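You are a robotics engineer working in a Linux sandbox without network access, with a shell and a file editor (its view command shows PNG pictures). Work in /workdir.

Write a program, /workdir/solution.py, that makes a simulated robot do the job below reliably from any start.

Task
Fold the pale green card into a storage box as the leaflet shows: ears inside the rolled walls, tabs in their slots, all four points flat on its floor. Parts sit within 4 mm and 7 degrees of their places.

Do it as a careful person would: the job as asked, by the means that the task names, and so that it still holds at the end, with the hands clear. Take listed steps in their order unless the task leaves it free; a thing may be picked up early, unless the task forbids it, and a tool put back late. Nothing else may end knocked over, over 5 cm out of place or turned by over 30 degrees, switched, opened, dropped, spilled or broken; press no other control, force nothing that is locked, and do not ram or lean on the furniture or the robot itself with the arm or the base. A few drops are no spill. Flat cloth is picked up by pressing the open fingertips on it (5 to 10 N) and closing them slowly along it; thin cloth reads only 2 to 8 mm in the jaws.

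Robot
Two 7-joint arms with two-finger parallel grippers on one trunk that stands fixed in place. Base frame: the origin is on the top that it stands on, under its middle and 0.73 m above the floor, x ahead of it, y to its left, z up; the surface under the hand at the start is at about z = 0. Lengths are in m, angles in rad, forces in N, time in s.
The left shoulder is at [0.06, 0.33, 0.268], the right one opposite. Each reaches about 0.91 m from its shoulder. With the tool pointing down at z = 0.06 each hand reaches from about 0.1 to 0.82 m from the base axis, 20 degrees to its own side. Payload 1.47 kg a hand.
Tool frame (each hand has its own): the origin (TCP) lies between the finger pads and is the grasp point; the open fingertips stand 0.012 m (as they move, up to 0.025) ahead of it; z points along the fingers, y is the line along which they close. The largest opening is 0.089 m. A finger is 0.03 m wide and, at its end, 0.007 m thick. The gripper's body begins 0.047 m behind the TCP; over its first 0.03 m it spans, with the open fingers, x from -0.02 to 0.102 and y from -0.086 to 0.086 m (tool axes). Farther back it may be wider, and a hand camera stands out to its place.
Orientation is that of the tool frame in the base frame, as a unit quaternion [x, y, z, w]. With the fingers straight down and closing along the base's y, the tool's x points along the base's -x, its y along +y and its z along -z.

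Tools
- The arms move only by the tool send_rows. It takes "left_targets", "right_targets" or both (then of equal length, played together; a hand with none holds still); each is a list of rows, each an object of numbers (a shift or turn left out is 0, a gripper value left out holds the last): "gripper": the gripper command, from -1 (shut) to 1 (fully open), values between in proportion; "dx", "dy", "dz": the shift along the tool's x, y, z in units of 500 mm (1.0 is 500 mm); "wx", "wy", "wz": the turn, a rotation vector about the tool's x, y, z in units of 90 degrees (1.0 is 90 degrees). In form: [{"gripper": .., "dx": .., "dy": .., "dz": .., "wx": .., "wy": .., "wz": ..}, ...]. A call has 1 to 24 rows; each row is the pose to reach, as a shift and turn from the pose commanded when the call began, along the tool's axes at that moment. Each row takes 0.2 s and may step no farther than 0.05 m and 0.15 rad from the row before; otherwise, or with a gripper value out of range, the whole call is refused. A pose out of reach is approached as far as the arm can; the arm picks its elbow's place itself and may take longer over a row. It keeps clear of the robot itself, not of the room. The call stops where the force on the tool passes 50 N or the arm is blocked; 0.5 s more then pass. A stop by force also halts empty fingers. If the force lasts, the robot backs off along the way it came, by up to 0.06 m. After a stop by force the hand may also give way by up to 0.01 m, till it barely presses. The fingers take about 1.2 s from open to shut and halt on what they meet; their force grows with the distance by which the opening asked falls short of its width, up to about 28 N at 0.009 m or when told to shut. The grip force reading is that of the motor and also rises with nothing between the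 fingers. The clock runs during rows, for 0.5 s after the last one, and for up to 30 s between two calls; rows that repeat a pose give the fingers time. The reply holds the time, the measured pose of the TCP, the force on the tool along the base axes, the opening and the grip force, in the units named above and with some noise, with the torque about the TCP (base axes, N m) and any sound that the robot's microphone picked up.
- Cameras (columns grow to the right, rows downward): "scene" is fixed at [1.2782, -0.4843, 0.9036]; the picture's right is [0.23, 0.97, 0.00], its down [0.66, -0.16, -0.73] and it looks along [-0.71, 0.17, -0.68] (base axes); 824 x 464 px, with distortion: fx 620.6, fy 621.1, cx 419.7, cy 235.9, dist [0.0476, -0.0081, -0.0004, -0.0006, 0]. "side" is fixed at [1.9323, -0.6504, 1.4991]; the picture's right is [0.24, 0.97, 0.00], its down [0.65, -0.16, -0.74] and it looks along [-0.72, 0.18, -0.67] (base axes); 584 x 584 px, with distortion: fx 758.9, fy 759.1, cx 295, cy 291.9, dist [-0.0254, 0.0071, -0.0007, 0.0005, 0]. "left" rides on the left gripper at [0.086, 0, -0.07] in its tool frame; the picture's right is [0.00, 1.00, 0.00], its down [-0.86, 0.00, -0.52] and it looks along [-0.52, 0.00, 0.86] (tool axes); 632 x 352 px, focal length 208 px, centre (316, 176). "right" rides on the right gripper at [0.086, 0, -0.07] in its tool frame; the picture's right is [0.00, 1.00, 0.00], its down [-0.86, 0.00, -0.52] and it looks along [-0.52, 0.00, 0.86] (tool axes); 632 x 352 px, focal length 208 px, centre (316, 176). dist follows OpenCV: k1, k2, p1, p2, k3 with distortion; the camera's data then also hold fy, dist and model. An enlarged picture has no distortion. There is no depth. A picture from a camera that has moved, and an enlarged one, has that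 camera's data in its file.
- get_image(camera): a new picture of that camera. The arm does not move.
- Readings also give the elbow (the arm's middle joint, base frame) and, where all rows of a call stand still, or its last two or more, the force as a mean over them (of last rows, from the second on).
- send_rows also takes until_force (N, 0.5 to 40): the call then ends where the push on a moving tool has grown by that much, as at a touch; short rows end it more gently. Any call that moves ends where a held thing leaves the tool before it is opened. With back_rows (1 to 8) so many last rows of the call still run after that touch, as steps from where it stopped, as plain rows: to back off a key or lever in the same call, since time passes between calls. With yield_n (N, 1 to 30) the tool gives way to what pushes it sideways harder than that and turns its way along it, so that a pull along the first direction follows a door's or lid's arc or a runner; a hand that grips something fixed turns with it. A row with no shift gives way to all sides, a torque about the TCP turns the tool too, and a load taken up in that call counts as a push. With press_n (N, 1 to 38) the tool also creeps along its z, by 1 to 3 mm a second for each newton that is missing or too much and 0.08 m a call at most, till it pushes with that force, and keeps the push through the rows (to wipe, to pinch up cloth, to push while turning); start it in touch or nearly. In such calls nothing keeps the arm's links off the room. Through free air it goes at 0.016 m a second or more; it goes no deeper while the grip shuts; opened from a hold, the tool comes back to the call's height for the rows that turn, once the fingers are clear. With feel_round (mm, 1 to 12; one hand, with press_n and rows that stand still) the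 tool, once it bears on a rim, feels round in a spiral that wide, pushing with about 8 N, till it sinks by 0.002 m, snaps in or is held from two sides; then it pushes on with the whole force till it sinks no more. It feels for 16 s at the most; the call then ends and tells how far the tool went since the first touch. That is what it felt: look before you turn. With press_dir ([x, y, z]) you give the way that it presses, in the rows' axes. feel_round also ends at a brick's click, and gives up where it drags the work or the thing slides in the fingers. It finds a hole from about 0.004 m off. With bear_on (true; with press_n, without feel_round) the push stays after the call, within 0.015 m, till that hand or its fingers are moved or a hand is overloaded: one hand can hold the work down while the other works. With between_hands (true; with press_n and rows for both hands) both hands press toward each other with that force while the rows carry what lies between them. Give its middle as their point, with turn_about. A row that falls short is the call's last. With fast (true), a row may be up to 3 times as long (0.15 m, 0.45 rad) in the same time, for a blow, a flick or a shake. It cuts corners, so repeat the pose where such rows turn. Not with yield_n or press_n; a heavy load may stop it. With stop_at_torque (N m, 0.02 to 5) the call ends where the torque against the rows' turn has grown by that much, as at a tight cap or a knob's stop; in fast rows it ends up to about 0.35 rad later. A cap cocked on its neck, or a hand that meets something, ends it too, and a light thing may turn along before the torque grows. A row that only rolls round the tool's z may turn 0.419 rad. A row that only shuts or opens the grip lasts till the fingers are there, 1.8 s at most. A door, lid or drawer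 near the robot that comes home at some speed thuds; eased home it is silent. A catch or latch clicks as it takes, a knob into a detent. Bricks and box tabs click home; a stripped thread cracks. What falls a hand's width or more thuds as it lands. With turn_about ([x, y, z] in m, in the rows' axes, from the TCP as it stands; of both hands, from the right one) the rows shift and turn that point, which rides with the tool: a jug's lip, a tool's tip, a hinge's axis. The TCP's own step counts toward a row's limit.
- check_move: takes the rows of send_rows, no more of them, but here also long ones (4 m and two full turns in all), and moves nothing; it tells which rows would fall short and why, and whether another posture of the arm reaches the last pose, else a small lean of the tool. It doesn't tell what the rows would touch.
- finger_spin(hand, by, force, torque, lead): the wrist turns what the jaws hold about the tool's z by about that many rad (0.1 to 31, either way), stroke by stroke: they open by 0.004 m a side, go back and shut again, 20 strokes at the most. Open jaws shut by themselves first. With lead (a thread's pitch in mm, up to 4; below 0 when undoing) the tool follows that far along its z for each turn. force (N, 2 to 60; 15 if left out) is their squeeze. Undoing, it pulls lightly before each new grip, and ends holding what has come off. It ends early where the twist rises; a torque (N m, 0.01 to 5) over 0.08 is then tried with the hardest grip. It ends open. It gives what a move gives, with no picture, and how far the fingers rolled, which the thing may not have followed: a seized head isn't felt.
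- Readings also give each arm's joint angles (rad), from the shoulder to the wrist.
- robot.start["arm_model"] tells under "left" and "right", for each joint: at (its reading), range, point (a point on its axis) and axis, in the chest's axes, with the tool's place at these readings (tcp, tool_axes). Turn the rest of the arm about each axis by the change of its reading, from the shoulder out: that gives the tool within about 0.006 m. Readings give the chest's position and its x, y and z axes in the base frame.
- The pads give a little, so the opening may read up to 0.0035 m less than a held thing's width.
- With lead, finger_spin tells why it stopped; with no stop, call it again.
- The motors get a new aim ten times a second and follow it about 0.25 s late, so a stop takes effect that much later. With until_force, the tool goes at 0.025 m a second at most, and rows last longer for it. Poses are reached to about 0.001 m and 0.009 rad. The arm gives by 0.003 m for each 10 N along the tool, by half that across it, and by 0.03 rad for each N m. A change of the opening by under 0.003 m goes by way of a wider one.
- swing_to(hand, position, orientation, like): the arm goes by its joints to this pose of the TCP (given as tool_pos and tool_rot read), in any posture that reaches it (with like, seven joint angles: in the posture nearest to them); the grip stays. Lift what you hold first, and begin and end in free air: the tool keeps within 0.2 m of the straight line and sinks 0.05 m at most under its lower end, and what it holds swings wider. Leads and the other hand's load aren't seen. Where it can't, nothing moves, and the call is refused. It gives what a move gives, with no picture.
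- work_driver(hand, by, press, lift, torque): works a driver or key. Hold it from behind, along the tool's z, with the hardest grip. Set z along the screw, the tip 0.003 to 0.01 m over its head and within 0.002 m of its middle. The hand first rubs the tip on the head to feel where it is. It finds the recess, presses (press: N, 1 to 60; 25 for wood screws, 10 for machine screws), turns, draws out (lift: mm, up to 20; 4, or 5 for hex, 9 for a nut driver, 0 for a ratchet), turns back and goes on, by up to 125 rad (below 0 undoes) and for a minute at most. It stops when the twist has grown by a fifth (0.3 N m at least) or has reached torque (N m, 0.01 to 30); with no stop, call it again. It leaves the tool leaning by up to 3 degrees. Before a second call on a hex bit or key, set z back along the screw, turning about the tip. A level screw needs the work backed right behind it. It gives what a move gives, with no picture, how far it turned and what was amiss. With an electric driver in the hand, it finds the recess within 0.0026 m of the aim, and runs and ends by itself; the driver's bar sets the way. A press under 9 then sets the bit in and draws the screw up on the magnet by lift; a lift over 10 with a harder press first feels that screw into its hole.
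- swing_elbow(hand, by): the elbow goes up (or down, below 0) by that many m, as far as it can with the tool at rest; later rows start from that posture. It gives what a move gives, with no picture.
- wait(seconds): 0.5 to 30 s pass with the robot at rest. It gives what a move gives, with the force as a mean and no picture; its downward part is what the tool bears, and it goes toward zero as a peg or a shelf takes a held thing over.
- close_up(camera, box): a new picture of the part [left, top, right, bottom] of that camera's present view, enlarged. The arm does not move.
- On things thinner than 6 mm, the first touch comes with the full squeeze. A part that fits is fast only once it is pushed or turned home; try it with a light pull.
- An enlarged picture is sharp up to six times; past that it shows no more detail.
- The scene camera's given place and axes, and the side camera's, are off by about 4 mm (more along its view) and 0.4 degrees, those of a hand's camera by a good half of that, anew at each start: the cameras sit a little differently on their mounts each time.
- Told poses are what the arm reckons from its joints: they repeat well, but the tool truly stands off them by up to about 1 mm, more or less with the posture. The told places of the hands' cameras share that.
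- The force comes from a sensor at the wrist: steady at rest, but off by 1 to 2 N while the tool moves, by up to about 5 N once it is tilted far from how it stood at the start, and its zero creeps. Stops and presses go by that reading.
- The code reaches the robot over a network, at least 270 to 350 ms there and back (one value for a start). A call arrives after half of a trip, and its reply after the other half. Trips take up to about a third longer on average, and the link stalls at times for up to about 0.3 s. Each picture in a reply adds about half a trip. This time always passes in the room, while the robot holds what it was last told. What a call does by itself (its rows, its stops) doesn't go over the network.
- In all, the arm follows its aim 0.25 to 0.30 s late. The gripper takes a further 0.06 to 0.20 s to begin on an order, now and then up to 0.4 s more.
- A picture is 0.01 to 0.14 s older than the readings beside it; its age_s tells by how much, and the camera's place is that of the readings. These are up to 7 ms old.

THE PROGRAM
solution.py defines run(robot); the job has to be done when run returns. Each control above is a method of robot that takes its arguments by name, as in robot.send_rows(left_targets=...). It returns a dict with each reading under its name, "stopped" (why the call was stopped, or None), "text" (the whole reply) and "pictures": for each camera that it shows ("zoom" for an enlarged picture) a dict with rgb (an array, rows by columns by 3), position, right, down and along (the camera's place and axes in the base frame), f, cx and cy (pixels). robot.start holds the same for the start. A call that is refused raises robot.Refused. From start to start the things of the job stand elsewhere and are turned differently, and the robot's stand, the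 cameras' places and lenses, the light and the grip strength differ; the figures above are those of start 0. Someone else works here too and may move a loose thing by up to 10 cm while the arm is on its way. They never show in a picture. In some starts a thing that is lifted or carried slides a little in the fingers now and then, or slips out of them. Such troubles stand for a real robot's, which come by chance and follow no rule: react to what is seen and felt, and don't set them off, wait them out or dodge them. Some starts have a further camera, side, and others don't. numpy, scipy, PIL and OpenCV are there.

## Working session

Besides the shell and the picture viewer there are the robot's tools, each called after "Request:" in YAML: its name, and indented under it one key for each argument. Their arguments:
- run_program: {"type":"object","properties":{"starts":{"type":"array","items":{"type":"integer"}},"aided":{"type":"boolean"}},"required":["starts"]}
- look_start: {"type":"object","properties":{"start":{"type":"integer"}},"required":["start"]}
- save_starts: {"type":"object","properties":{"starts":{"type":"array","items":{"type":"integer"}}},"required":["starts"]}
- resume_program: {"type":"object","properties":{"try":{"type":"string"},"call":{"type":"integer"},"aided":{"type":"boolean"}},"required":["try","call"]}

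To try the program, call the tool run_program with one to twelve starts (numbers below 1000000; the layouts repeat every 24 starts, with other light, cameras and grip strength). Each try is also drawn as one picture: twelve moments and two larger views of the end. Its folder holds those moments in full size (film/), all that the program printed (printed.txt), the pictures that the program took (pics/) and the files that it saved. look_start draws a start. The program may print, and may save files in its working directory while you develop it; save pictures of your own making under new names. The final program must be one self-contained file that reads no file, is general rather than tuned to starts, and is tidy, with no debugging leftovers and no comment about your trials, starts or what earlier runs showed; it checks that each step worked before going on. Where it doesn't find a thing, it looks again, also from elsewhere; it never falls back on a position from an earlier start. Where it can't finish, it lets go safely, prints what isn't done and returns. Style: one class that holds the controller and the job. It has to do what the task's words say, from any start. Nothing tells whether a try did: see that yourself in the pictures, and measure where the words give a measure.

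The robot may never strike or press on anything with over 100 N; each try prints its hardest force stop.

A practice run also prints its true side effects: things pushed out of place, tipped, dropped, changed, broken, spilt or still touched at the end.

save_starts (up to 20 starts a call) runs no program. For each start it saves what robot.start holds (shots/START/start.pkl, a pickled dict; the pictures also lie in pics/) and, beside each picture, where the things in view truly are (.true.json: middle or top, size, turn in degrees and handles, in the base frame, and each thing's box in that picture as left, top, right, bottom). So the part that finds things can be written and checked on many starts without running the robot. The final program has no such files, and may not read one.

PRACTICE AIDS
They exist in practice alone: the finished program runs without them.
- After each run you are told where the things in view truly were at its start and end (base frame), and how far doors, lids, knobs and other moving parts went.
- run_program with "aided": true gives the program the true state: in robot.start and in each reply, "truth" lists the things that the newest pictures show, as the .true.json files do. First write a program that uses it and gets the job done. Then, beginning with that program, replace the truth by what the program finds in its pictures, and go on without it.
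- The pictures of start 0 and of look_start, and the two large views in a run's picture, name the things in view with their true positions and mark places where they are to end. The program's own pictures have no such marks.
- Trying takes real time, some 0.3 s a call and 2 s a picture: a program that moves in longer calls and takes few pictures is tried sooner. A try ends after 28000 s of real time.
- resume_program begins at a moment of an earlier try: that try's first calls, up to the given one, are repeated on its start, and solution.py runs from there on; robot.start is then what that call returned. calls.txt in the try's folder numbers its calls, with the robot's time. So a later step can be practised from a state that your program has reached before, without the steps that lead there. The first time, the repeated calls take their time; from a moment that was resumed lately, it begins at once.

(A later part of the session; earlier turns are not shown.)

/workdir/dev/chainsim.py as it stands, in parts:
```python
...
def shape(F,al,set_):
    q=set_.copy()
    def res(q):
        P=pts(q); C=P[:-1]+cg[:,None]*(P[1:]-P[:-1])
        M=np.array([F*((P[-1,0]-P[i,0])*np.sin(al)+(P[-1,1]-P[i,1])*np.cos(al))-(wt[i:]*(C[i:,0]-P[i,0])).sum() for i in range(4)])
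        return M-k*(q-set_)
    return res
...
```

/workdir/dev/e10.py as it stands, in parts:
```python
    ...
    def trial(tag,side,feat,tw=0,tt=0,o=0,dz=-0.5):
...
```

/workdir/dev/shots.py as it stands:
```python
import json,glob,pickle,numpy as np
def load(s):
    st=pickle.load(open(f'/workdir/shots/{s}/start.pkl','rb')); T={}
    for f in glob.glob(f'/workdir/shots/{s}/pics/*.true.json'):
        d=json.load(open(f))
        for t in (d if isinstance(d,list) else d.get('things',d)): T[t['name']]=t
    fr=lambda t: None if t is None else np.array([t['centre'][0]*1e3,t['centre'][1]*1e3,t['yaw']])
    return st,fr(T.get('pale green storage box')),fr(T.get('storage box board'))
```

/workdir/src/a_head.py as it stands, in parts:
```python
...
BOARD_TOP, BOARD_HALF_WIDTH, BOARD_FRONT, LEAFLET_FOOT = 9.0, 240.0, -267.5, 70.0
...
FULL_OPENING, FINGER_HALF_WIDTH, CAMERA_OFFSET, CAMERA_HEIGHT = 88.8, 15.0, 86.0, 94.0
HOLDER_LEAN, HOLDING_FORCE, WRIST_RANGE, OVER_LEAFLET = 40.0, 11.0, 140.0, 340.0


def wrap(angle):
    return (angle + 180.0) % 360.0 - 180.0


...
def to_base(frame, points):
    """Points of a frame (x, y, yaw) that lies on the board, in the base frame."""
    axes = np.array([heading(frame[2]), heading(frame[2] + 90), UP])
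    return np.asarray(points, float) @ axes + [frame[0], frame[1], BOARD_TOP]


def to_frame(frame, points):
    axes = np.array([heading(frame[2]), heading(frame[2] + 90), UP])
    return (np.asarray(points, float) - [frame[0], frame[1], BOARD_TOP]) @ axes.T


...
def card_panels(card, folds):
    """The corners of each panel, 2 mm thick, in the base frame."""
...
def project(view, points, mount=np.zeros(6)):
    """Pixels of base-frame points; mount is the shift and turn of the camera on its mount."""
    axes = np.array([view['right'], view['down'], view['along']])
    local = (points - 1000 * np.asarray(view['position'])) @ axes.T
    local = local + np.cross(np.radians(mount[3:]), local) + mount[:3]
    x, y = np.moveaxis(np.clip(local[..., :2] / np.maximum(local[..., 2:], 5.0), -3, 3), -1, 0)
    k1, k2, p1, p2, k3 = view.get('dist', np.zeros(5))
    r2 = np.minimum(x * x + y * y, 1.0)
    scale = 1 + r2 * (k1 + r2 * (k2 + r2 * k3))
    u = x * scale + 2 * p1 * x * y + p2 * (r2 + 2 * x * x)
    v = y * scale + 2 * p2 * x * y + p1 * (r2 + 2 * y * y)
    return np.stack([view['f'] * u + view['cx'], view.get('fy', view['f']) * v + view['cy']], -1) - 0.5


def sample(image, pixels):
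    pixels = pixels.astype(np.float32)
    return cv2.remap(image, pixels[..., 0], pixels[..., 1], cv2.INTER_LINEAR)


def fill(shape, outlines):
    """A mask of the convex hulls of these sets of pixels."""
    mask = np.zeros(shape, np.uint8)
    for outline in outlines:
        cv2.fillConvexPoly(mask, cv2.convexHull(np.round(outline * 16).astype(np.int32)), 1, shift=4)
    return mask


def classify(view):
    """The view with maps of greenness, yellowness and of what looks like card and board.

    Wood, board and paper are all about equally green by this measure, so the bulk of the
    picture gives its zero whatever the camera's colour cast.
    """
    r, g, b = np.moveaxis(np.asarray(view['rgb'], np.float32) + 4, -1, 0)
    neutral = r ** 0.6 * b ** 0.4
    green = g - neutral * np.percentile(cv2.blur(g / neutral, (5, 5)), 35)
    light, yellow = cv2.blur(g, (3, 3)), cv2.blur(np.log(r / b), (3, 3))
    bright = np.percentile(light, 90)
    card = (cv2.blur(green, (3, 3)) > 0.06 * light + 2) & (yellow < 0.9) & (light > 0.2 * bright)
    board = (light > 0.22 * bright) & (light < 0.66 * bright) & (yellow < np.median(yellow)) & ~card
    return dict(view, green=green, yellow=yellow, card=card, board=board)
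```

```bash
cd /workdir && for f in e12 e28 e25 e23 e26 e29; do echo "### $f"; cat dev/$f.py; done; cat dev/mont.py dev/tcls.py
```

```text
### e12
def run(robot):
    b=Bot(robot); W='left'
    B=KF([0.442,0.377],D(-136))
    top(b,W,[0.385,0.436,0]); K=pose(b); print(K.o,np.degrees(K.ang),B.inv(K.o))
    # slot drag
    t=D(25); R=frame(K.v(-np.sin(t),0,-np.cos(t)),K.v(1,0,0))
    P=lambda x,y,z:(K.p(x,y,z)-R[:,2]*0.0244-R[:,0]*0.015,R,-1)
    path=[P(45,0,150),P(45,0,10),P(45,0,-1),P(90,40,-1)]
    F=begin(b,W,path); Q=lambda *a:(P(*a)[0],R@F,-1)
    b.mv(W,[Q(44,0,120)]*5+[Q(44,0,9)]); b.mv(W,[Q(44,0,-4)],until_force=1.5,step=0.001)
    z=(b.cmd[W][0]-Q(44,0,0)[0])[2]*1e3; print('z',z)
    b.mv(W,[Q(44,0,z-1.2),Q(56,0,z-1.5),Q(56,0,z-1.5)],step=0.002); b.show(W); b.hz(W,K.p(56,0,2),0.03); b.angles()
    b.mv(W,[Q(85,30,z-1.5),Q(85,30,z-1.5)],step=0.005); b.show(W); b.hz(W,K.p(85,30,2),0.03); b.angles()
    b.mv(W,[Q(85,30,120)])
    top(b,W,K.p(35,30,0)); K=pose(b); print(K.o,np.degrees(K.ang),B.inv(K.o))
### e28
def run(robot):
    b=Bot(robot); W,H='left','right'
    K=KF([0.397,0.443],D(84))
    p,R=b.cmd[H]; RH=R
    b.mv(H,[(p+[0,0,0.01],R),(p-R[:,2]*0.15,R),(p+[0.0,-0.3,0.2],R)])
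    p,R=b.cmd[W]; b.mv(W,[(p+[0,0,0.1],R)])
    g=lambda K,z:K.tool(52.5,z,0,7,0,-1)
    b.mv(W,[(*g(K,100),gcmd(0.04)),g(K,100),g(K,28)]); print(b.last['left_joint angles'])
    b.grip(W,-1); b.show(W)
    way=[g(K,36)]+[g(KF([0.351,0.49],D(a)),36) for a in range(84,-2,-5)]+[g(KF([0.385,0.436],D(-1)),36),g(KF([0.385,0.436],D(-1)),28)]
    b.mv(W,way,step=0.02); b.show(W); print(b.last['left_joint angles'])
    b.grip(W,gcmd(0.04)); K1=KF([0.385,0.436],D(-1)); b.mv(W,[g(K1,120)])
    b.zoom('scene',K1.p(0,0,0),0.15); b.angles('moved')
    K=pose(b,90); print(K.o,np.degrees(K.ang))
    az=unit([0.06,-0.33,0]-K.o*[1,1,0]); t=D(40)
    zt=-az*np.sin(t)-UP*np.cos(t); RH=frame(zt,-np.cross(UP,az))
    hp=lambda z: K.p(-35,15,z)-zt*0.0244
    def fin(r,z,y=3.5):
        R=frame(-UP,K.v(1,0,0))
        return K.p(r,y,z)-R[:,2]*0.0244+0.015*R[:,0],R
    b.mv(W,[(*fin(210,120),-1)]); print(b.last['left_joint angles'])
    b.mv(H,[(hp(100)+0.03*az,RH),(hp(22),RH)])
    b.mv(H,[(hp(0),RH)],until_force=2,step=0.001); b.show(H)
    b.mv(H,[b.cmd[H]]*4,press_n=8,press_dir=list(map(float,RH.T@-UP)),bear_on=True); b.show(H)
    def look(tag,x=60,y=-30,z=20,half=0.09):
        b.zoom('scene',K.p(x,y,z),half); b.angles(tag); print('   F',(K.R.T@np.array(b.last[W+'_force'])).round(1),b.last[W+'_opening'])
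    b.mv(W,[fin(210,6)])
    b.mv(W,[fin(210,-5)],until_force=1.5,step=0.001)
    dz=(b.cmd[W][0]-fin(210,0)[0])[2]*1e3; print('dz',dz)
    b.mv(W,[fin(207,dz+3)]+[fin(207,dz-0.3)]*4+[fin(200.5,dz-0.3)]*3,step=0.002)
    b.mv(W,[fin(x,dz+z) for x,z in ((200.3,2),(200,5),(199.3,10),(198,16),(196,22),(193.5,28),(190.5,34),(189,36),(189,36))],step=0.008); look('curl',x=150,y=0)
    b.mv(W,[fin(196,30),fin(206,25)],step=0.01)
    cam=-1
    pad=lambda r,z,o=60: (*K.tool(r,z,0,o,1,cam),gcmd(o*1e-3))
    p,R=b.cmd[W]
    b.mv(W,[(p+[0,0.005,0.05],R),pad(209,50),pad(209,50),pad(207,12),pad(206,6),pad(206,6)]); print(b.last['left_joint angles'])
    b.mv(W,[pad(*a) for a in ((199,6),(196,12),(191,18),(184,23),(174,22),(166,17),(160,13),(158.5,13))],step=0.004)
    b.mv(W,[pad(158.5,13,o) for o in (50,40,30,20,10) for _ in range(2)]+[pad(157,13,0)]*5); look('pinch',x=150,y=0)
    e=lambda a:np.array([np.cos(D(a)),np.sin(D(a))])
    at=lambda c:K.tool(c[0],c[1]+d,0,0,0,cam)
    d=0
    b.mv(W,[at((157,1))],until_force=2,step=0.001); d=(b.cmd[W][0]-at((157,1))[0])[2]*1e3; print('d',d)
    ar=lambda a,r:at(np.array([105,1])+r*e(a))
    b.mv(W,[ar(a,52+min(a,30)/30) for a in range(5,66,5)]+[ar(65,53)]*3); look('65')
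    b.mv(W,[ar(a,r) for a,r in ((68,50),(71,48),(74,46),(77,44)) for _ in range(3)]); look('snap')
    br=lambda a:at(np.array([110,1])+46*e(a))
    b.mv(W,[br(a) for a in (90,95,100,105)]+[br(105)]*5); look('B')
    up=lambda a,L=72:at(np.array([55,1])+L*e(a))
    for a,L in ((52,65),(60,68),(70,71),(80,72),(90,72),(100,72),(115,72),(130,70)):
        b.mv(W,[up(a,L)]*3,step=0.004); look(f'up{a}')
### e25
def run(robot):
    b=Bot(robot); W,H='left','right'
    K=KF([0.386,0.436],D(89)); cam=-1; d=8.25
    def look(tag,x=30,z=30,half=0.08):
        b.hz(W,K.p(x,0,z),half); b.angles(tag); p,R=b.meas(W); print('   F',(K.R.T@np.array(b.last[W+'_force'])).round(1),b.last[W+'_opening'],b.last[W+'_gripper_force'],K.inv(p+R[:,2]*0.025).round(1))
    e=lambda a:np.array([np.cos(D(a)),np.sin(D(a))])
    at=lambda c:K.tool(c[0],c[1]+d,0,0,0,cam)
    br=lambda a:at(np.array([110,1])+46*e(a))
    b.mv(W,[br(a) for a in (90,95,100,105)]+[br(105)]*5)
    up=lambda a,L=72:at(np.array([55,1])+L*e(a))
    b.mv(W,[up(a,L) for a,L in ((52,65),(60,68),(70,71),(80,72),(90,72),(100,72),(110,72),(120,72),(130,70),(140,66),(150,60))]+[up(150,60)]*8,step=0.008); look('w100',x=30,z=40)
    b.mv(W,[up(a,L) for a,L in ((140,66),(125,72),(110,76),(95,80),(88,81))],step=0.008)
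    p,R=b.cmd[W]
    b.mv(W,[(p,R,gcmd(0.05))]*4+[(p+[0,0,0.07],R)]); look('free',x=50,z=50)
    p,R=b.cmd[H]
    b.mv(H,[(p+[0,0,0.01],R),(p-R[:,2]*0.15+[0,0,0.0],R),(p+[0.0,-0.3,0.2],R)])
    K=KF(b.truth['floor']['centre'],D(89))
    def P(w,a,c):
        q=np.array([55,1])+50*e(w)+5*e(w+a)+40*e(w+a+c)+e(w+a+c-90); return q[0]+np.interp(w+a+c,[165,195],[6,1]),q[1]
    w=lambda r,z,o=88:(*K.tool(r,z,0,o,-1,cam),gcmd(o*1e-3))
    pts=[(110,150),(105,100),(90,90)]+[P(*a) for a in ((53,25,45),(70,30,50),(85,35,60),(92,45,70))]
    b.mv(W,[w(*pts[0])]*3+[w(*p) for p in pts[1:4]],step=0.02); look('touch',x=70,z=70)
    b.mv(W,[w(*p) for p in pts[4:]],step=0.006); look('115')
    r,z=pts[-1]; print(r,z)
    b.mv(W,[w(r,z,o) for o in (80,72,64,56,50,46) for _ in range(2)]); look('46')
    b.mv(W,[w(r,z,58-r) for r,z in ((17,27),(21,22),(25,18),(30,15)) for _ in range(2)]); look('30',x=40,z=15,half=0.05)
    b.mv(W,[w(r,z,57-r) for r,z in ((35,12),(40,11),(44,10)) for _ in range(3)]); look('44',x=40,z=15,half=0.05)
    b.mv(W,[w(r,z,56.5-r) for r,z in ((48,10),) for _ in range(4)]); look('48',x=40,z=15,half=0.05)
    b.mv(W,[w(48,2,8.5)[:2]],until_force=6,step=0.001); look('down',x=40,z=15,half=0.05)
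    b.mv(W,[w(42,8,25)]*4); look('open',x=40,z=15,half=0.05)
    b.mv(W,[w(35,10,45)]*2+[w(35,120,45)]); look('up'); b.zoom('scene',K.p(20,0,20),0.09); b.angles()
### e23
def run(robot):
    b=Bot(robot); W,H='left','right'
    K=KF([0.385,0.437],D(89)); cam=-1
    def look(tag,x=40,z=25,half=0.05):
        b.hz(W,K.p(x,0,z),half); b.angles(tag); p,R=b.meas(W); print('   F',(K.R.T@np.array(b.last[W+'_force'])).round(1),b.last[W+'_opening'],b.last[W+'_gripper_force'],K.inv(p+R[:,2]*0.025).round(1))
    w=lambda r,z,o=88:(*K.tool(r,z,0,o,-1,cam),gcmd(o*1e-3))
    for z in (8,6,5,4,3,2):
        b.mv(W,[w(46.5,z,12)[:2]]*3); look(f'z{z}')
    b.mv(W,[w(49,3,7)]*4); look('tight')
    b.mv(W,[w(42,8,25)]*4); look('open')
    b.mv(W,[w(35,10,45)]*2+[w(35,120,45)]); look('up',half=0.08)
### e26
def run(robot):
    b=Bot(robot); W,H='left','right'
    K=KF([0.385,0.437],D(89)); cam=-1
    def look(tag,x=40,z=25,half=0.05):
        b.hz(W,K.p(x,0,z),half); b.angles(tag); p,R=b.meas(W); print('   F',(K.R.T@np.array(b.last[W+'_force'])).round(1),b.last[W+'_opening'],b.last[W+'_gripper_force'],K.inv(p+R[:,2]*0.025).round(1))
    w=lambda r,z,o=88:(*K.tool(r,z,0,o,-1,cam),gcmd(o*1e-3))
    for z in (1,0,-1,-2):
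        b.mv(W,[w(49,z,7)[:2]]*3); look(f'z{z}')
    b.mv(W,[w(42,8,25)]*4); look('open')
    b.mv(W,[w(35,10,45)]*2+[w(35,120,45)]); look('up',half=0.08)
### e29
def run(robot):
    b=Bot(robot); W,H='left','right'
    K=KF([0.385,0.436],D(89))
    def fin(y,z,s=1,x=70):
        R=frame(-UP,K.v(0,-1,0))
        return K.p(x,s*(y+15),z)+UP*0.0244,R
    def look(tag,s=1,y=60,half=0.05):
        b.hz(W,K.p(70,s*y,10),half); b.angles(tag); p,R=b.meas(W); print('   F',(K.R.T@np.array(b.last[W+'_force'])).round(1),(K.inv(p+R@[0.015,0,0.0244])).round(1))
    RH=b.cmd[H][1]; az=unit(-RH[:,2]*[1,1,0])
    b.mv(H,[b.cmd[H]]*4,press_n=12,press_dir=list(map(float,RH.T@unit(-UP+az*np.tan(D(22))))),bear_on=True); b.show(H)
    b.mv(W,[(*fin(100,90),-1),fin(100,90),fin(100,6)])
    b.mv(W,[fin(100,-5)],until_force=1.5,step=0.001)
    dz=(b.cmd[W][0]-fin(100,0)[0])[2]*1e3; print('dz',dz)
    b.mv(W,[fin(96,dz+3)]+[fin(96,dz-0.1)]*4); look('near',y=85)
    F0=np.array(b.last[W+'_force']); y0=93.5
    for _ in range(7):
        b.mv(W,[fin(y0,dz-0.1)]*3,step=0.002); f=(np.array(b.last[W+'_force'])-F0)@K.v(0,1,0); print(y0,round(f,1))
        if f>2.3: break
        y0-=0.8
    y0+=0.4*f; look('catch',y=85)
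    def arc(t,lag,bite): t=D(t); return fin(y0-40+40*np.cos(t)+np.sin(t)-bite,dz+max(0,1+40*np.sin(t)-np.cos(t)-lag))
    b.mv(W,[arc(t,0,1.4+t/40) for t in (0,3,6,10,14,18,22,26,26,26)],step=0.004); look('26',y=85)
    b.mv(W,[fin(y0+3,dz+15),fin(y0+3,dz+1),fin(y0+1,dz+0.5),fin(y0+1,dz+0.5)],step=0.006); look('set',y=85)
    b.mv(W,[arc(t,4,1.4+t/40) for t in (6,6,12,18,25,32)],step=0.004); look('32',y=85)
    b.mv(W,[fin(y,dz+z) for y,z in ((81,20.5),(76,23),(68,24.5),(54,25))],step=0.005); look('90')
    b.show(H)
    if b.seen.get('left far ear',{'now':0})['now']<30: return
    def over(t,rad=28): return fin(52.5+rad*np.cos(D(t))+np.sin(D(t)),dz+1+rad*np.sin(D(t))-np.cos(D(t)))
    for t in (120,135,145,155):
        b.mv(W,[over(t-15),over(t-8)]+[over(t)]*15,step=0.005); look(t,y=40)
        b.mv(W,[over(t-15),over(90),fin(85,30)]+[fin(85,30)]*5,step=0.008); look('set')
    b.call('wait',seconds=20); look('later')
import sys,glob
from PIL import Image, ImageDraw
def mont(files,out,cols=3,w=640):
    ims=[Image.open(f).convert('RGB') for f in files]
    h=max(int(i.height*w/i.width) for i in ims)
    h=min(h,int(w*0.7))
    W=Image.new('RGB',(cols*w,h*((len(ims)+cols-1)//cols)))
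    for k,(i,f) in enumerate(zip(ims,files)):
        sc=min(w/i.width,h/i.height); i=i.resize((int(i.width*sc),int(i.height*sc)),Image.LANCZOS)
        ImageDraw.Draw(i).text((3,3),f.split('/')[-1],fill=(255,0,0))
        W.paste(i,((k%cols)*w,(k//cols)*h))
    W.save(out)
if __name__=='__main__':
    mont(sys.argv[3:],'/workdir/pics/m.png',int(sys.argv[1]),int(sys.argv[2]))
import sys,pickle; sys.path[:0]=['/workdir/src','/workdir/dev']
from a_head import *
from shots import load
from PIL import Image
np.set_printoptions(precision=2,suppress=True,linewidth=200)
for s in range(24):
    st,C,B=load(s); out=[]
    if B is None or C is None: continue
    for k,v in st['pictures'].items():
        v=classify(v); H,W=v['card'].shape
        g=np.mgrid[-140:140:7,-40:40:7].reshape(2,-1).T
        def stat(P,key):
            uv=project(v,P); ok=(uv>2).all(1)&(uv<[W-3,H-3]).all(1); uv=uv[ok].astype(int)
            if len(uv)<20: return (-1,-1,-1)
            I=(uv[:,1],uv[:,0]); L=v['rgb'][...,1]
            return v[key][I].mean(),np.median(v['green'][I]/L[I]),np.median(L[I])/np.percentile(L,90)
        a=stat(to_base(C,np.c_[g,np.zeros(len(g))]),'card')
        g=np.r_[np.mgrid[175:235:7,-260:60:7].reshape(2,-1).T,np.mgrid[-235:-175:7,-260:60:7].reshape(2,-1).T]
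        c=stat(to_base(B,np.c_[g,np.zeros(len(g))]),'board')
        out.append(f'{k[:2]} {a[0]:.2f} {a[1]:.2f}|{c[0]:.2f} {c[1]:5.2f} {c[2]:.2f}')
    print(s,'   '.join(out))
rows=[]
for s in map(int,sys.argv[1:]):
    st=load(s)[0]; row=[]
    for k in ('scene','left','right'):
        v=classify(st['pictures'][k]); im=v['rgb'].copy()
        o=im//2; o[v['card']]=(0,255,0); o[v['board']]=(0,0,255)
        row+= [cv2.resize(im,(260,146)),cv2.resize(o,(260,146))]
    rows.append(np.hstack(row))
Image.fromarray(np.vstack(rows)).save('/workdir/pics/m.png')
```

View /workdir/start0/pics/000_scene.png

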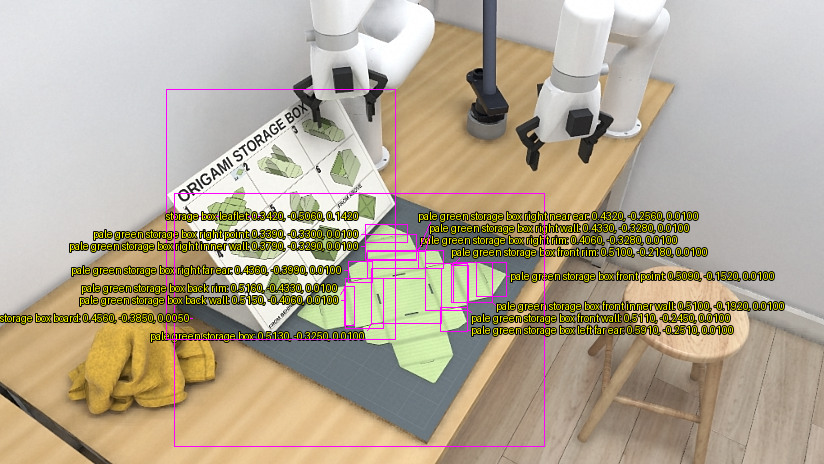

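```bash
cd /workdir && sed -i 's/> 0.06 \* light + 2/> 0.075 * light + 2/' src/a_head.py && cat > src/b_sight.py <<'EOF'
def plan(view, layer):
    """A map of the view as it lies on the board's plane, all over the robot's reach."""
    x, y = np.meshgrid(*(np.arange(low, high, CELL) for low, high in PLAN))
    return sample(layer.astype(np.float32), project(view, np.dstack([x, y, np.full_like(x, BOARD_TOP)])))


def search(views, layers, shape, place, yaws):
    """The frame in which a shape best fits these maps. Its parallax is taken as at place."""
    plans = [plan(view, layer) for view, layer in zip(views, layers)]
    half, best = int(330 / CELL), (-np.inf, None)
    for yaw in yaws:
        parts, score = shape((*place[:2], yaw)), 0
        for view, evidence in zip(views, plans):
            eye = 1000 * np.asarray(view['position'])
            shadows = [eye + (part - eye) * (eye[2] - BOARD_TOP) / (eye[2] - part[:, 2:]) for part in parts]
            mask = fill((2 * half + 1,) * 2, [(shadow[:, :2] - place[:2]) / CELL + half for shadow in shadows])
            template = 2.0 * mask - cv2.dilate(mask, np.ones((13, 13)))
            score = score + cv2.filter2D(evidence, -1, template.astype(np.float32), borderType=cv2.BORDER_CONSTANT)
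        _, peak, _, (column, row) = cv2.minMaxLoc(score)
        if peak > best[0]:
            best = peak, np.array([PLAN[0][0] + column * CELL, PLAN[1][0] + row * CELL, yaw])
    return best[1]


def search_card(views, folds, place, yaws):
    layers = [1.0 * view['card'] - view['board'] for view in views]
    return search(views, layers, lambda card: card_panels(card, folds), place, yaws)


def search_board(views, card):
    """The board's frame, from its part in front of the leaflet."""
    depth, middle = (LEAFLET_FOOT - BOARD_FRONT) / 2, (LEAFLET_FOOT + BOARD_FRONT) / 2
    corners = np.array([(-1, -1, 0), (1, -1, 0), (1, 1, 0), (-1, 1, 0)]) * [BOARD_HALF_WIDTH, depth, 0]
    layers = [1.5 * (view['card'] | view['board']) - 0.5 for view in views]
    frame = search(views, layers, lambda frame: [to_base(frame, corners)], card, np.arange(0, 180, 2))
    strip = np.mgrid[-180:181:10, depth + 10:depth + 50:10, 0:1].T.reshape(1, -1, 3)

    def yellowness(yaw):
        points = to_base((*frame[:2], yaw), strip)
        return sum(sample(view['yellow'] - np.median(view['yellow']), project(view, points)).sum() for view in views)

    frame[2] = min(frame[2], frame[2] + 180, key=yellowness)
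    return np.array([*to_base(frame, (0, -middle, 0))[:2], frame[2]])


def outline(view, panels, mount):
    """Points on the card's outline in this view, with their outward normals in the picture."""
    corners = [project(view, panel, mount) for panel in panels]
    points, normals = [], []
    for panel, pixels in zip(panels, corners):
        hull = cv2.convexHull(pixels.astype(np.float32), returnPoints=False).ravel()
        for a, b in zip(hull, np.roll(hull, -1)):
            (du, dv), length = pixels[b] - pixels[a], np.linalg.norm(pixels[b] - pixels[a])
            for fraction in np.arange(2, min(length, 300) - 2, 2.5) / length:
                points.append(panel[a] + fraction * (panel[b] - panel[a]))
                normals.append((dv / length, -du / length))
    points, normals = np.reshape(points, (-1, 3)), np.reshape(normals, (-1, 2))
    outside = project(view, points, mount)[:, None] + normals[:, None] * np.array([[2.0], [4.0]])
    free = sample(1 - fill(view['card'].shape, corners), outside).all(1) if len(points) else []
    return points[free], normals[free]


def edges(view, panels, mount, span):
    """Outline points, normals and the pixels within span of them where the green ends."""
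    points, normals = outline(view, panels, mount)
    if not len(points):
        return points, normals, normals
    pixels, offsets = project(view, points, mount), np.arange(-span - 3, span + 3.1, 0.5)
    lines = pixels[:, None] + normals[:, None] * offsets[:, None]
    green, card = sample(view['green'], lines), sample(view['card'].astype(np.float32), lines)
    within = sample(np.ones_like(view['green']), lines)
    drop = (green[:, 4:-8] + green[:, 2:-10] - green[:, 8:-4] - green[:, 10:-2]) / 2
    drop *= (card[:, 1:-11] > 0.5) & (card[:, 12:] < 0.5) & (within[:, 12:] > 0.99)
    at = drop.argmax(1)[:, None] + 6
    profile = np.take_along_axis(green, at + np.arange(-5, 6), 1)
    inner, outer = profile[:, :2].mean(1), profile[:, -2:].mean(1)
    share = (profile[:, 2:-2].mean(1) - outer) / np.maximum(inner - outer, 1e-6)
    found = (drop.max(1) > 6) & (inner - outer > 6) & (share > 0) & (share < 1)
    ends = pixels + normals * (offsets[at[:, 0]] + 3.5 * (share - 0.5))[:, None]
    return points[found], normals[found], ends[found]


def fit(views, card, folds, mount, calibrate=False):
    """The card's frame from its outline, the camera's mount, and how much of the outline fits."""
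    def misses(values):
        seen = [np.sum((project(view, to_base(values[:3], points), values[3:]) - ends) * normals, 1)
                for view, points, normals, ends in matches]
        return np.concatenate(seen)

    values = np.r_[card, mount]
    free = 9 if calibrate else 3
    for span in (9, 5, 3, 2):
        panels, matches = card_panels(values[:3], folds), []
        for view in views:
            points, normals, ends = edges(view, panels, values[3:], span)
            matches.append((view, to_frame(values[:3], points), normals, ends))
        prior = lambda trial: trial[3:] / MOUNT_ERROR[:free - 3]
        values[:free] = least_squares(lambda trial: np.r_[misses(np.r_[trial, values[free:]]), 0.3 * prior(trial), 0],
                                      values[:free], loss='cauchy', f_scale=span / 4).x
    expected = sum(len(outline(view, panels, values[3:])[0]) for view in views)
    return values[:3], values[3:], np.sum(np.abs(misses(values)) < 1.2) / max(expected, 100)


def agreement(view, card, folds, mount):
    """How well the picture agrees with the card folded like this."""
    mask = fill(view['card'].shape, [project(view, panel, mount) for panel in card_panels(card, folds)])
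    return int(np.sum(view['card'][mask > 0])) - int(np.sum(view['board'][mask > 0]))


EOF
python - <<'EOF'
import re
s=open('/workdir/src/a_head.py').read()
if 'CELL' not in s:
    s=s.replace("HOLDER_LEAN, HOLDING_FORCE, WRIST_RANGE, OVER_LEAFLET = 40.0, 11.0, 140.0, 340.0\n","HOLDER_LEAN, HOLDING_FORCE, WRIST_RANGE, OVER_LEAFLET = 40.0, 11.0, 140.0, 340.0\nMOUNT_ERROR = np.array([2.5, 2.5, 3.5, 0.25, 0.25, 0.25])\n\n# Extent in x and y, and cell size, of the maps in which things are sought.\nPLAN, CELL = ((-100.0, 1000.0), (-900.0, 900.0)), 4.0\n")
    open('/workdir/src/a_head.py','w').write(s)
EOF
cat > dev/tv.py <<'EOF'
import sys,time; sys.path[:0]=['/workdir/dev']
exec(open('/workdir/src/a_head.py').read()+open('/workdir/src/b_sight.py').read())
from shots import load
np.set_printoptions(precision=1,suppress=True,linewidth=200)
F=np.zeros((4,6))
for s in range(24):
    st,C,B=load(s); t=time.time()
    V=[classify(v) for v in st['pictures'].values()]
    c=search_card(V,F,np.zeros(3),np.arange(0,180,4))
    b=search_board(V,c)
    out=[]
    for k,v in zip(st['pictures'],V):
        f,m,q=fit([v],c,F,np.zeros(6)); out.append(f'{k[:2]} {q:.2f} {np.hypot(*(f-C)[:2]):.1f}')
    e=c-C; e[2]=wrap(2*e[2])/2
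    eb=b-B if B is not None else b; eb[2]=wrap(eb[2])
    print(s,e,eb,' | '.join(out),round(time.time()-t,1))
EOF
python dev/tv.py
```

```text
0 [-1.  1. -1.] [-4.6  2.   0. ] sc 0.75 20.2 | ri 0.76 1.5 | le 0.78 2.4 | si 0.97 2.5 5.9
1 [-1.  0. -1.] [ 2.6 -4.   0. ] sc 0.43 6.9 | ri 0.72 5.0 | le 0.50 2.6 | si 0.98 1.7 5.9
2 [  4.   0. -90.] [-1.4  1.9 -1. ] sc 0.45 7.9 | ri 0.72 2.6 | le 0.70 1.4 | si 0.72 2.9 5.7
3 [  1.   0. -90.] [-4.4  2.9 -1. ] sc 0.43 0.8 | ri 0.71 4.4 | le 0.66 1.8 | si 0.72 0.5 5.8
4 [ 0. -1.  1.] [-0.9 -1.4  0. ] sc 0.98 10.1 | ri 0.98 1.4 | le 1.00 2.5 | si 0.88 2.7 5.6
5 [-1. -4.  1.] [-1.  -2.6  0. ] sc 0.99 5.8 | ri 0.94 3.9 | le 0.92 2.7 | si 0.99 1.1 5.1
6 [ 2. -3.  1.] [-1.1 -2.4  0. ] sc 0.99 7.5 | ri 0.82 1.9 | le 0.93 2.6 | si 0.98 5.9 4.7
7 [1. 0. 0.] [-1.5 -0.6  1. ] sc 0.94 1.9 | ri 0.61 4.2 | le 1.00 2.2 | si 0.98 4.8 5.0
8 [3. 0. 2.] [ 0.9 -0.4  1. ] sc 1.00 4.6 | ri 0.84 3.3 | le 0.89 2.9 | si 0.98 8.6 4.6
9 [-1.  0. -1.] [ 3.4 -2.1  0. ] sc 0.93 3.9 | ri 0.88 3.0 | le 0.99 0.5 | si 0.99 2.5 4.4
10 [-1. -2. -1.] [-1.4 -6.   0. ] sc 0.99 2.4 | ri 1.00 4.9 | le 1.00 5.9 | si 0.98 14.8 6.1
11 [-3.  2. -1.] [-1.6  2.   0. ] sc 0.99 4.2 | ri 0.75 4.5 | le 1.00 7.4 | si 0.98 8.0 5.4
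12 [ 2. -2. -1.] [-5.6 -1.   0. ] sc 0.98 2.8 | ri 0.88 3.0 | le 0.88 4.3 | si 0.98 8.7 5.6
13 [3. 0. 1.] [ 2.1 -0.4  0. ] sc 0.98 2.0 | ri 1.00 3.3 | le 0.99 1.7 | si 0.98 2.2 5.7
14 [ 3. -2. -2.] [-0.6 -5.  -1. ] sc 0.98 3.1 | ri 0.94 3.2 | le 0.58 7.1 | si 0.99 5.3 5.7
15 [ 0. -2. -1.] [-3.6 -1.   0. ] sc 0.94 14.7 | ri 0.95 4.5 | le 1.00 2.3 | si 0.98 15.2 5.7
16 [ 2. -3.  0.] [ 0.4 -3.1  1. ] sc 0.81 5.9 | ri 1.00 0.9 | le 0.62 5.2 | si 0.94 10.4 5.7
17 [ 1. -1.  1.] [-3.   0.4  0. ] sc 1.00 0.2 | ri 0.91 2.1 | le 0.84 4.6 | si 0.98 2.4 4.8
18 [ 3.  1. -2.] [-1.6  2.  -1. ] sc 0.99 9.4 | ri 0.91 4.2 | le 1.00 3.3 | si 0.96 8.7 5.0
19 [5. 1. 1.] [5.  2.4 0. ] sc 1.00 7.0 | ri 0.73 4.4 | le 0.98 1.3 | si 1.00 4.1 5.4
20 [5. 2. 0.] [ 0.9  2.6 -1. ] sc 0.98 7.4 | ri 0.94 2.9 | le 0.81 2.2 | si 0.99 7.6 5.3
21 [ 4.  3. -1.] [ 0.6 -0.1  0. ] sc 0.68 11.1 | ri 0.70 5.3 | le 0.97 1.4 | si 0.99 4.7 5.2
22 [ 1. -5. -1.] [ 3.  -1.6 -1. ] sc 0.99 10.4 | ri 0.90 1.7 | le 0.85 8.0 | si 1.00 3.7 4.4
23 [ 0.  7. -1.] [ 440.6  409.  -136. ] sc 1.00 8.2 | ri 0.99 8.2 | le 0.86 6.0 | si 0.98 10.9 4.5
```

```bash
cd /workdir && python - <<'EOF'
import sys,json,glob; sys.path[:0]=['/workdir/dev','/workdir/src']
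from a_head import *
from shots import load
for s in range(24):
    st,C,B=load(s); T={}
    if B is None: continue
    for f in glob.glob(f'/workdir/shots/{s}/pics/*.true.json'):
        d=json.load(open(f))
        for t in (d if isinstance(d,list) else d.get('things',d)): T[t['name']]=t
    o=[(k,to_frame(B,np.array(t.get('centre',t.get('top')))*1e3).round().astype(int).tolist(),t.get('size')) for k,t in T.items() if 'storage box' not in k]
    hands=[to_frame(B,np.array(st[h+'_tool_pos'])*1e3).round().astype(int).tolist() for h in ('left','right')]
    print(s,hands,o)
EOF
cat runs/045*/calls.txt | tail -5; ls runs/045*; ls runs/045*/pics | head -5; cat runs/045*/pics/*.json | head -c 600
```

```text
0 [[240, -256, 235], [144, 140, 242]] []
1 [[-56, -113, 310], [274, 209, 322]] []
2 [[270, -266, 310], [-30, 56, 304]] []
3 [[261, -246, 212], [-25, 174, 342]] []
4 [[74, -80, 327], [281, 213, 273]] []
5 [[297, -180, 288], [6, 173, 342]] []
6 [[255, -289, 309], [150, 127, 256]] []
7 [[223, -256, 233], [-63, 84, 306]] []
8 [[300, -206, 267], [37, 67, 292]] []
9 [[-8, -63, 266], [283, 230, 261]] []
10 [[-51, -139, 301], [196, 306, 253]] []
11 [[221, -258, 242], [-35, 75, 248]] []
12 [[255, -256, 241], [-39, 104, 266]] []
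13 [[103, -145, 294], [260, 182, 331]] []
14 [[253, -257, 275], [-54, 106, 258]] []
15 [[263, -271, 335], [-9, 80, 238]] []
16 [[-42, -136, 275], [228, 205, 268]] []
17 [[297, -222, 329], [29, 183, 342]] []
18 [[236, -235, 240], [-16, 184, 327]] []
19 [[-28, -98, 341], [202, 235, 291]] []
20 [[210, -244, 212], [-51, 75, 302]] []
21 [[290, -250, 311], [-40, 123, 342]] []
22 [[268, -228, 269], [-21, 163, 288]] []
43 86.7 s close_up
44 90.3 s send_rows
45 90.6 s close_up
46 111.6 s wait
47 111.9 s close_up
calls.txt
film
film.png
pics
printed.txt
solution.py
020_zoom.json
020_zoom.png
025_zoom.json
025_zoom.png
027_zoom.json
{"position": [0.3617, 0.5069, 0.1035], "right": [-0.0146, -0.9999, -0.0024], "down": [-0.855, 0.0112, 0.5186], "along": [-0.5185, 0.0095, -0.855], "f": 363.2, "cx": 316.0, "cy": 149.9, "age_s": 0.052}{"position": [0.365, 0.507, 0.1031], "right": [-0.0133, -0.9999, -0.0026], "down": [-0.8542, 0.0099, 0.5199], "along": [-0.5199, 0.0091, -0.8542], "f": 369.0, "cx": 316.9, "cy": 140.6, "age_s": 0.025}{"position": [0.3696, 0.5068, 0.12], "right": [-0.0138, -0.9999, -0.0018], "down": [-0.8529, 0.0107, 0.5219], "along": [-0.5219, 0.0088, -0.8529], "f": 427.7, "cx": 318.1, "cy": 158.6, "age_s": 0.035}
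```

```bash
cd /workdir && cat > dev/tv2.py <<'EOF'
import sys,time; sys.path[:0]=['/workdir/dev']
exec(open('/workdir/src/a_head.py').read()+open('/workdir/src/b_sight.py').read())
from shots import load
from PIL import Image
F=np.zeros((4,6)); rows=[]
for s in map(int,sys.argv[1:]):
    st,C,B=load(s); row=[]
    for k in ('scene','side'):
        v=classify(st['pictures'][k]); im=v['rgb'].copy()
        o=im//2; o[v['card']]=(0,255,0); o[v['board']]=(0,0,255)
        P=np.vstack([project(v,p) for p in card_panels(C,F)])
        for p in P: cv2.circle(o,tuple(map(int,p)),1,(255,0,0),-1)
        c=P.mean(0).astype(int); h=150 if k=='scene' else 110
        crop=lambda a: cv2.resize(cv2.getRectSubPix(a,(2*h,2*h),tuple(map(float,c))),(330,330))
        row+=[crop(im),crop(o)]
    rows.append(np.hstack(row))
Image.fromarray(np.vstack(rows)).save('/workdir/pics/m.png')
EOF
python dev/tv2.py 1 2 3
```

```text
(no output)
```

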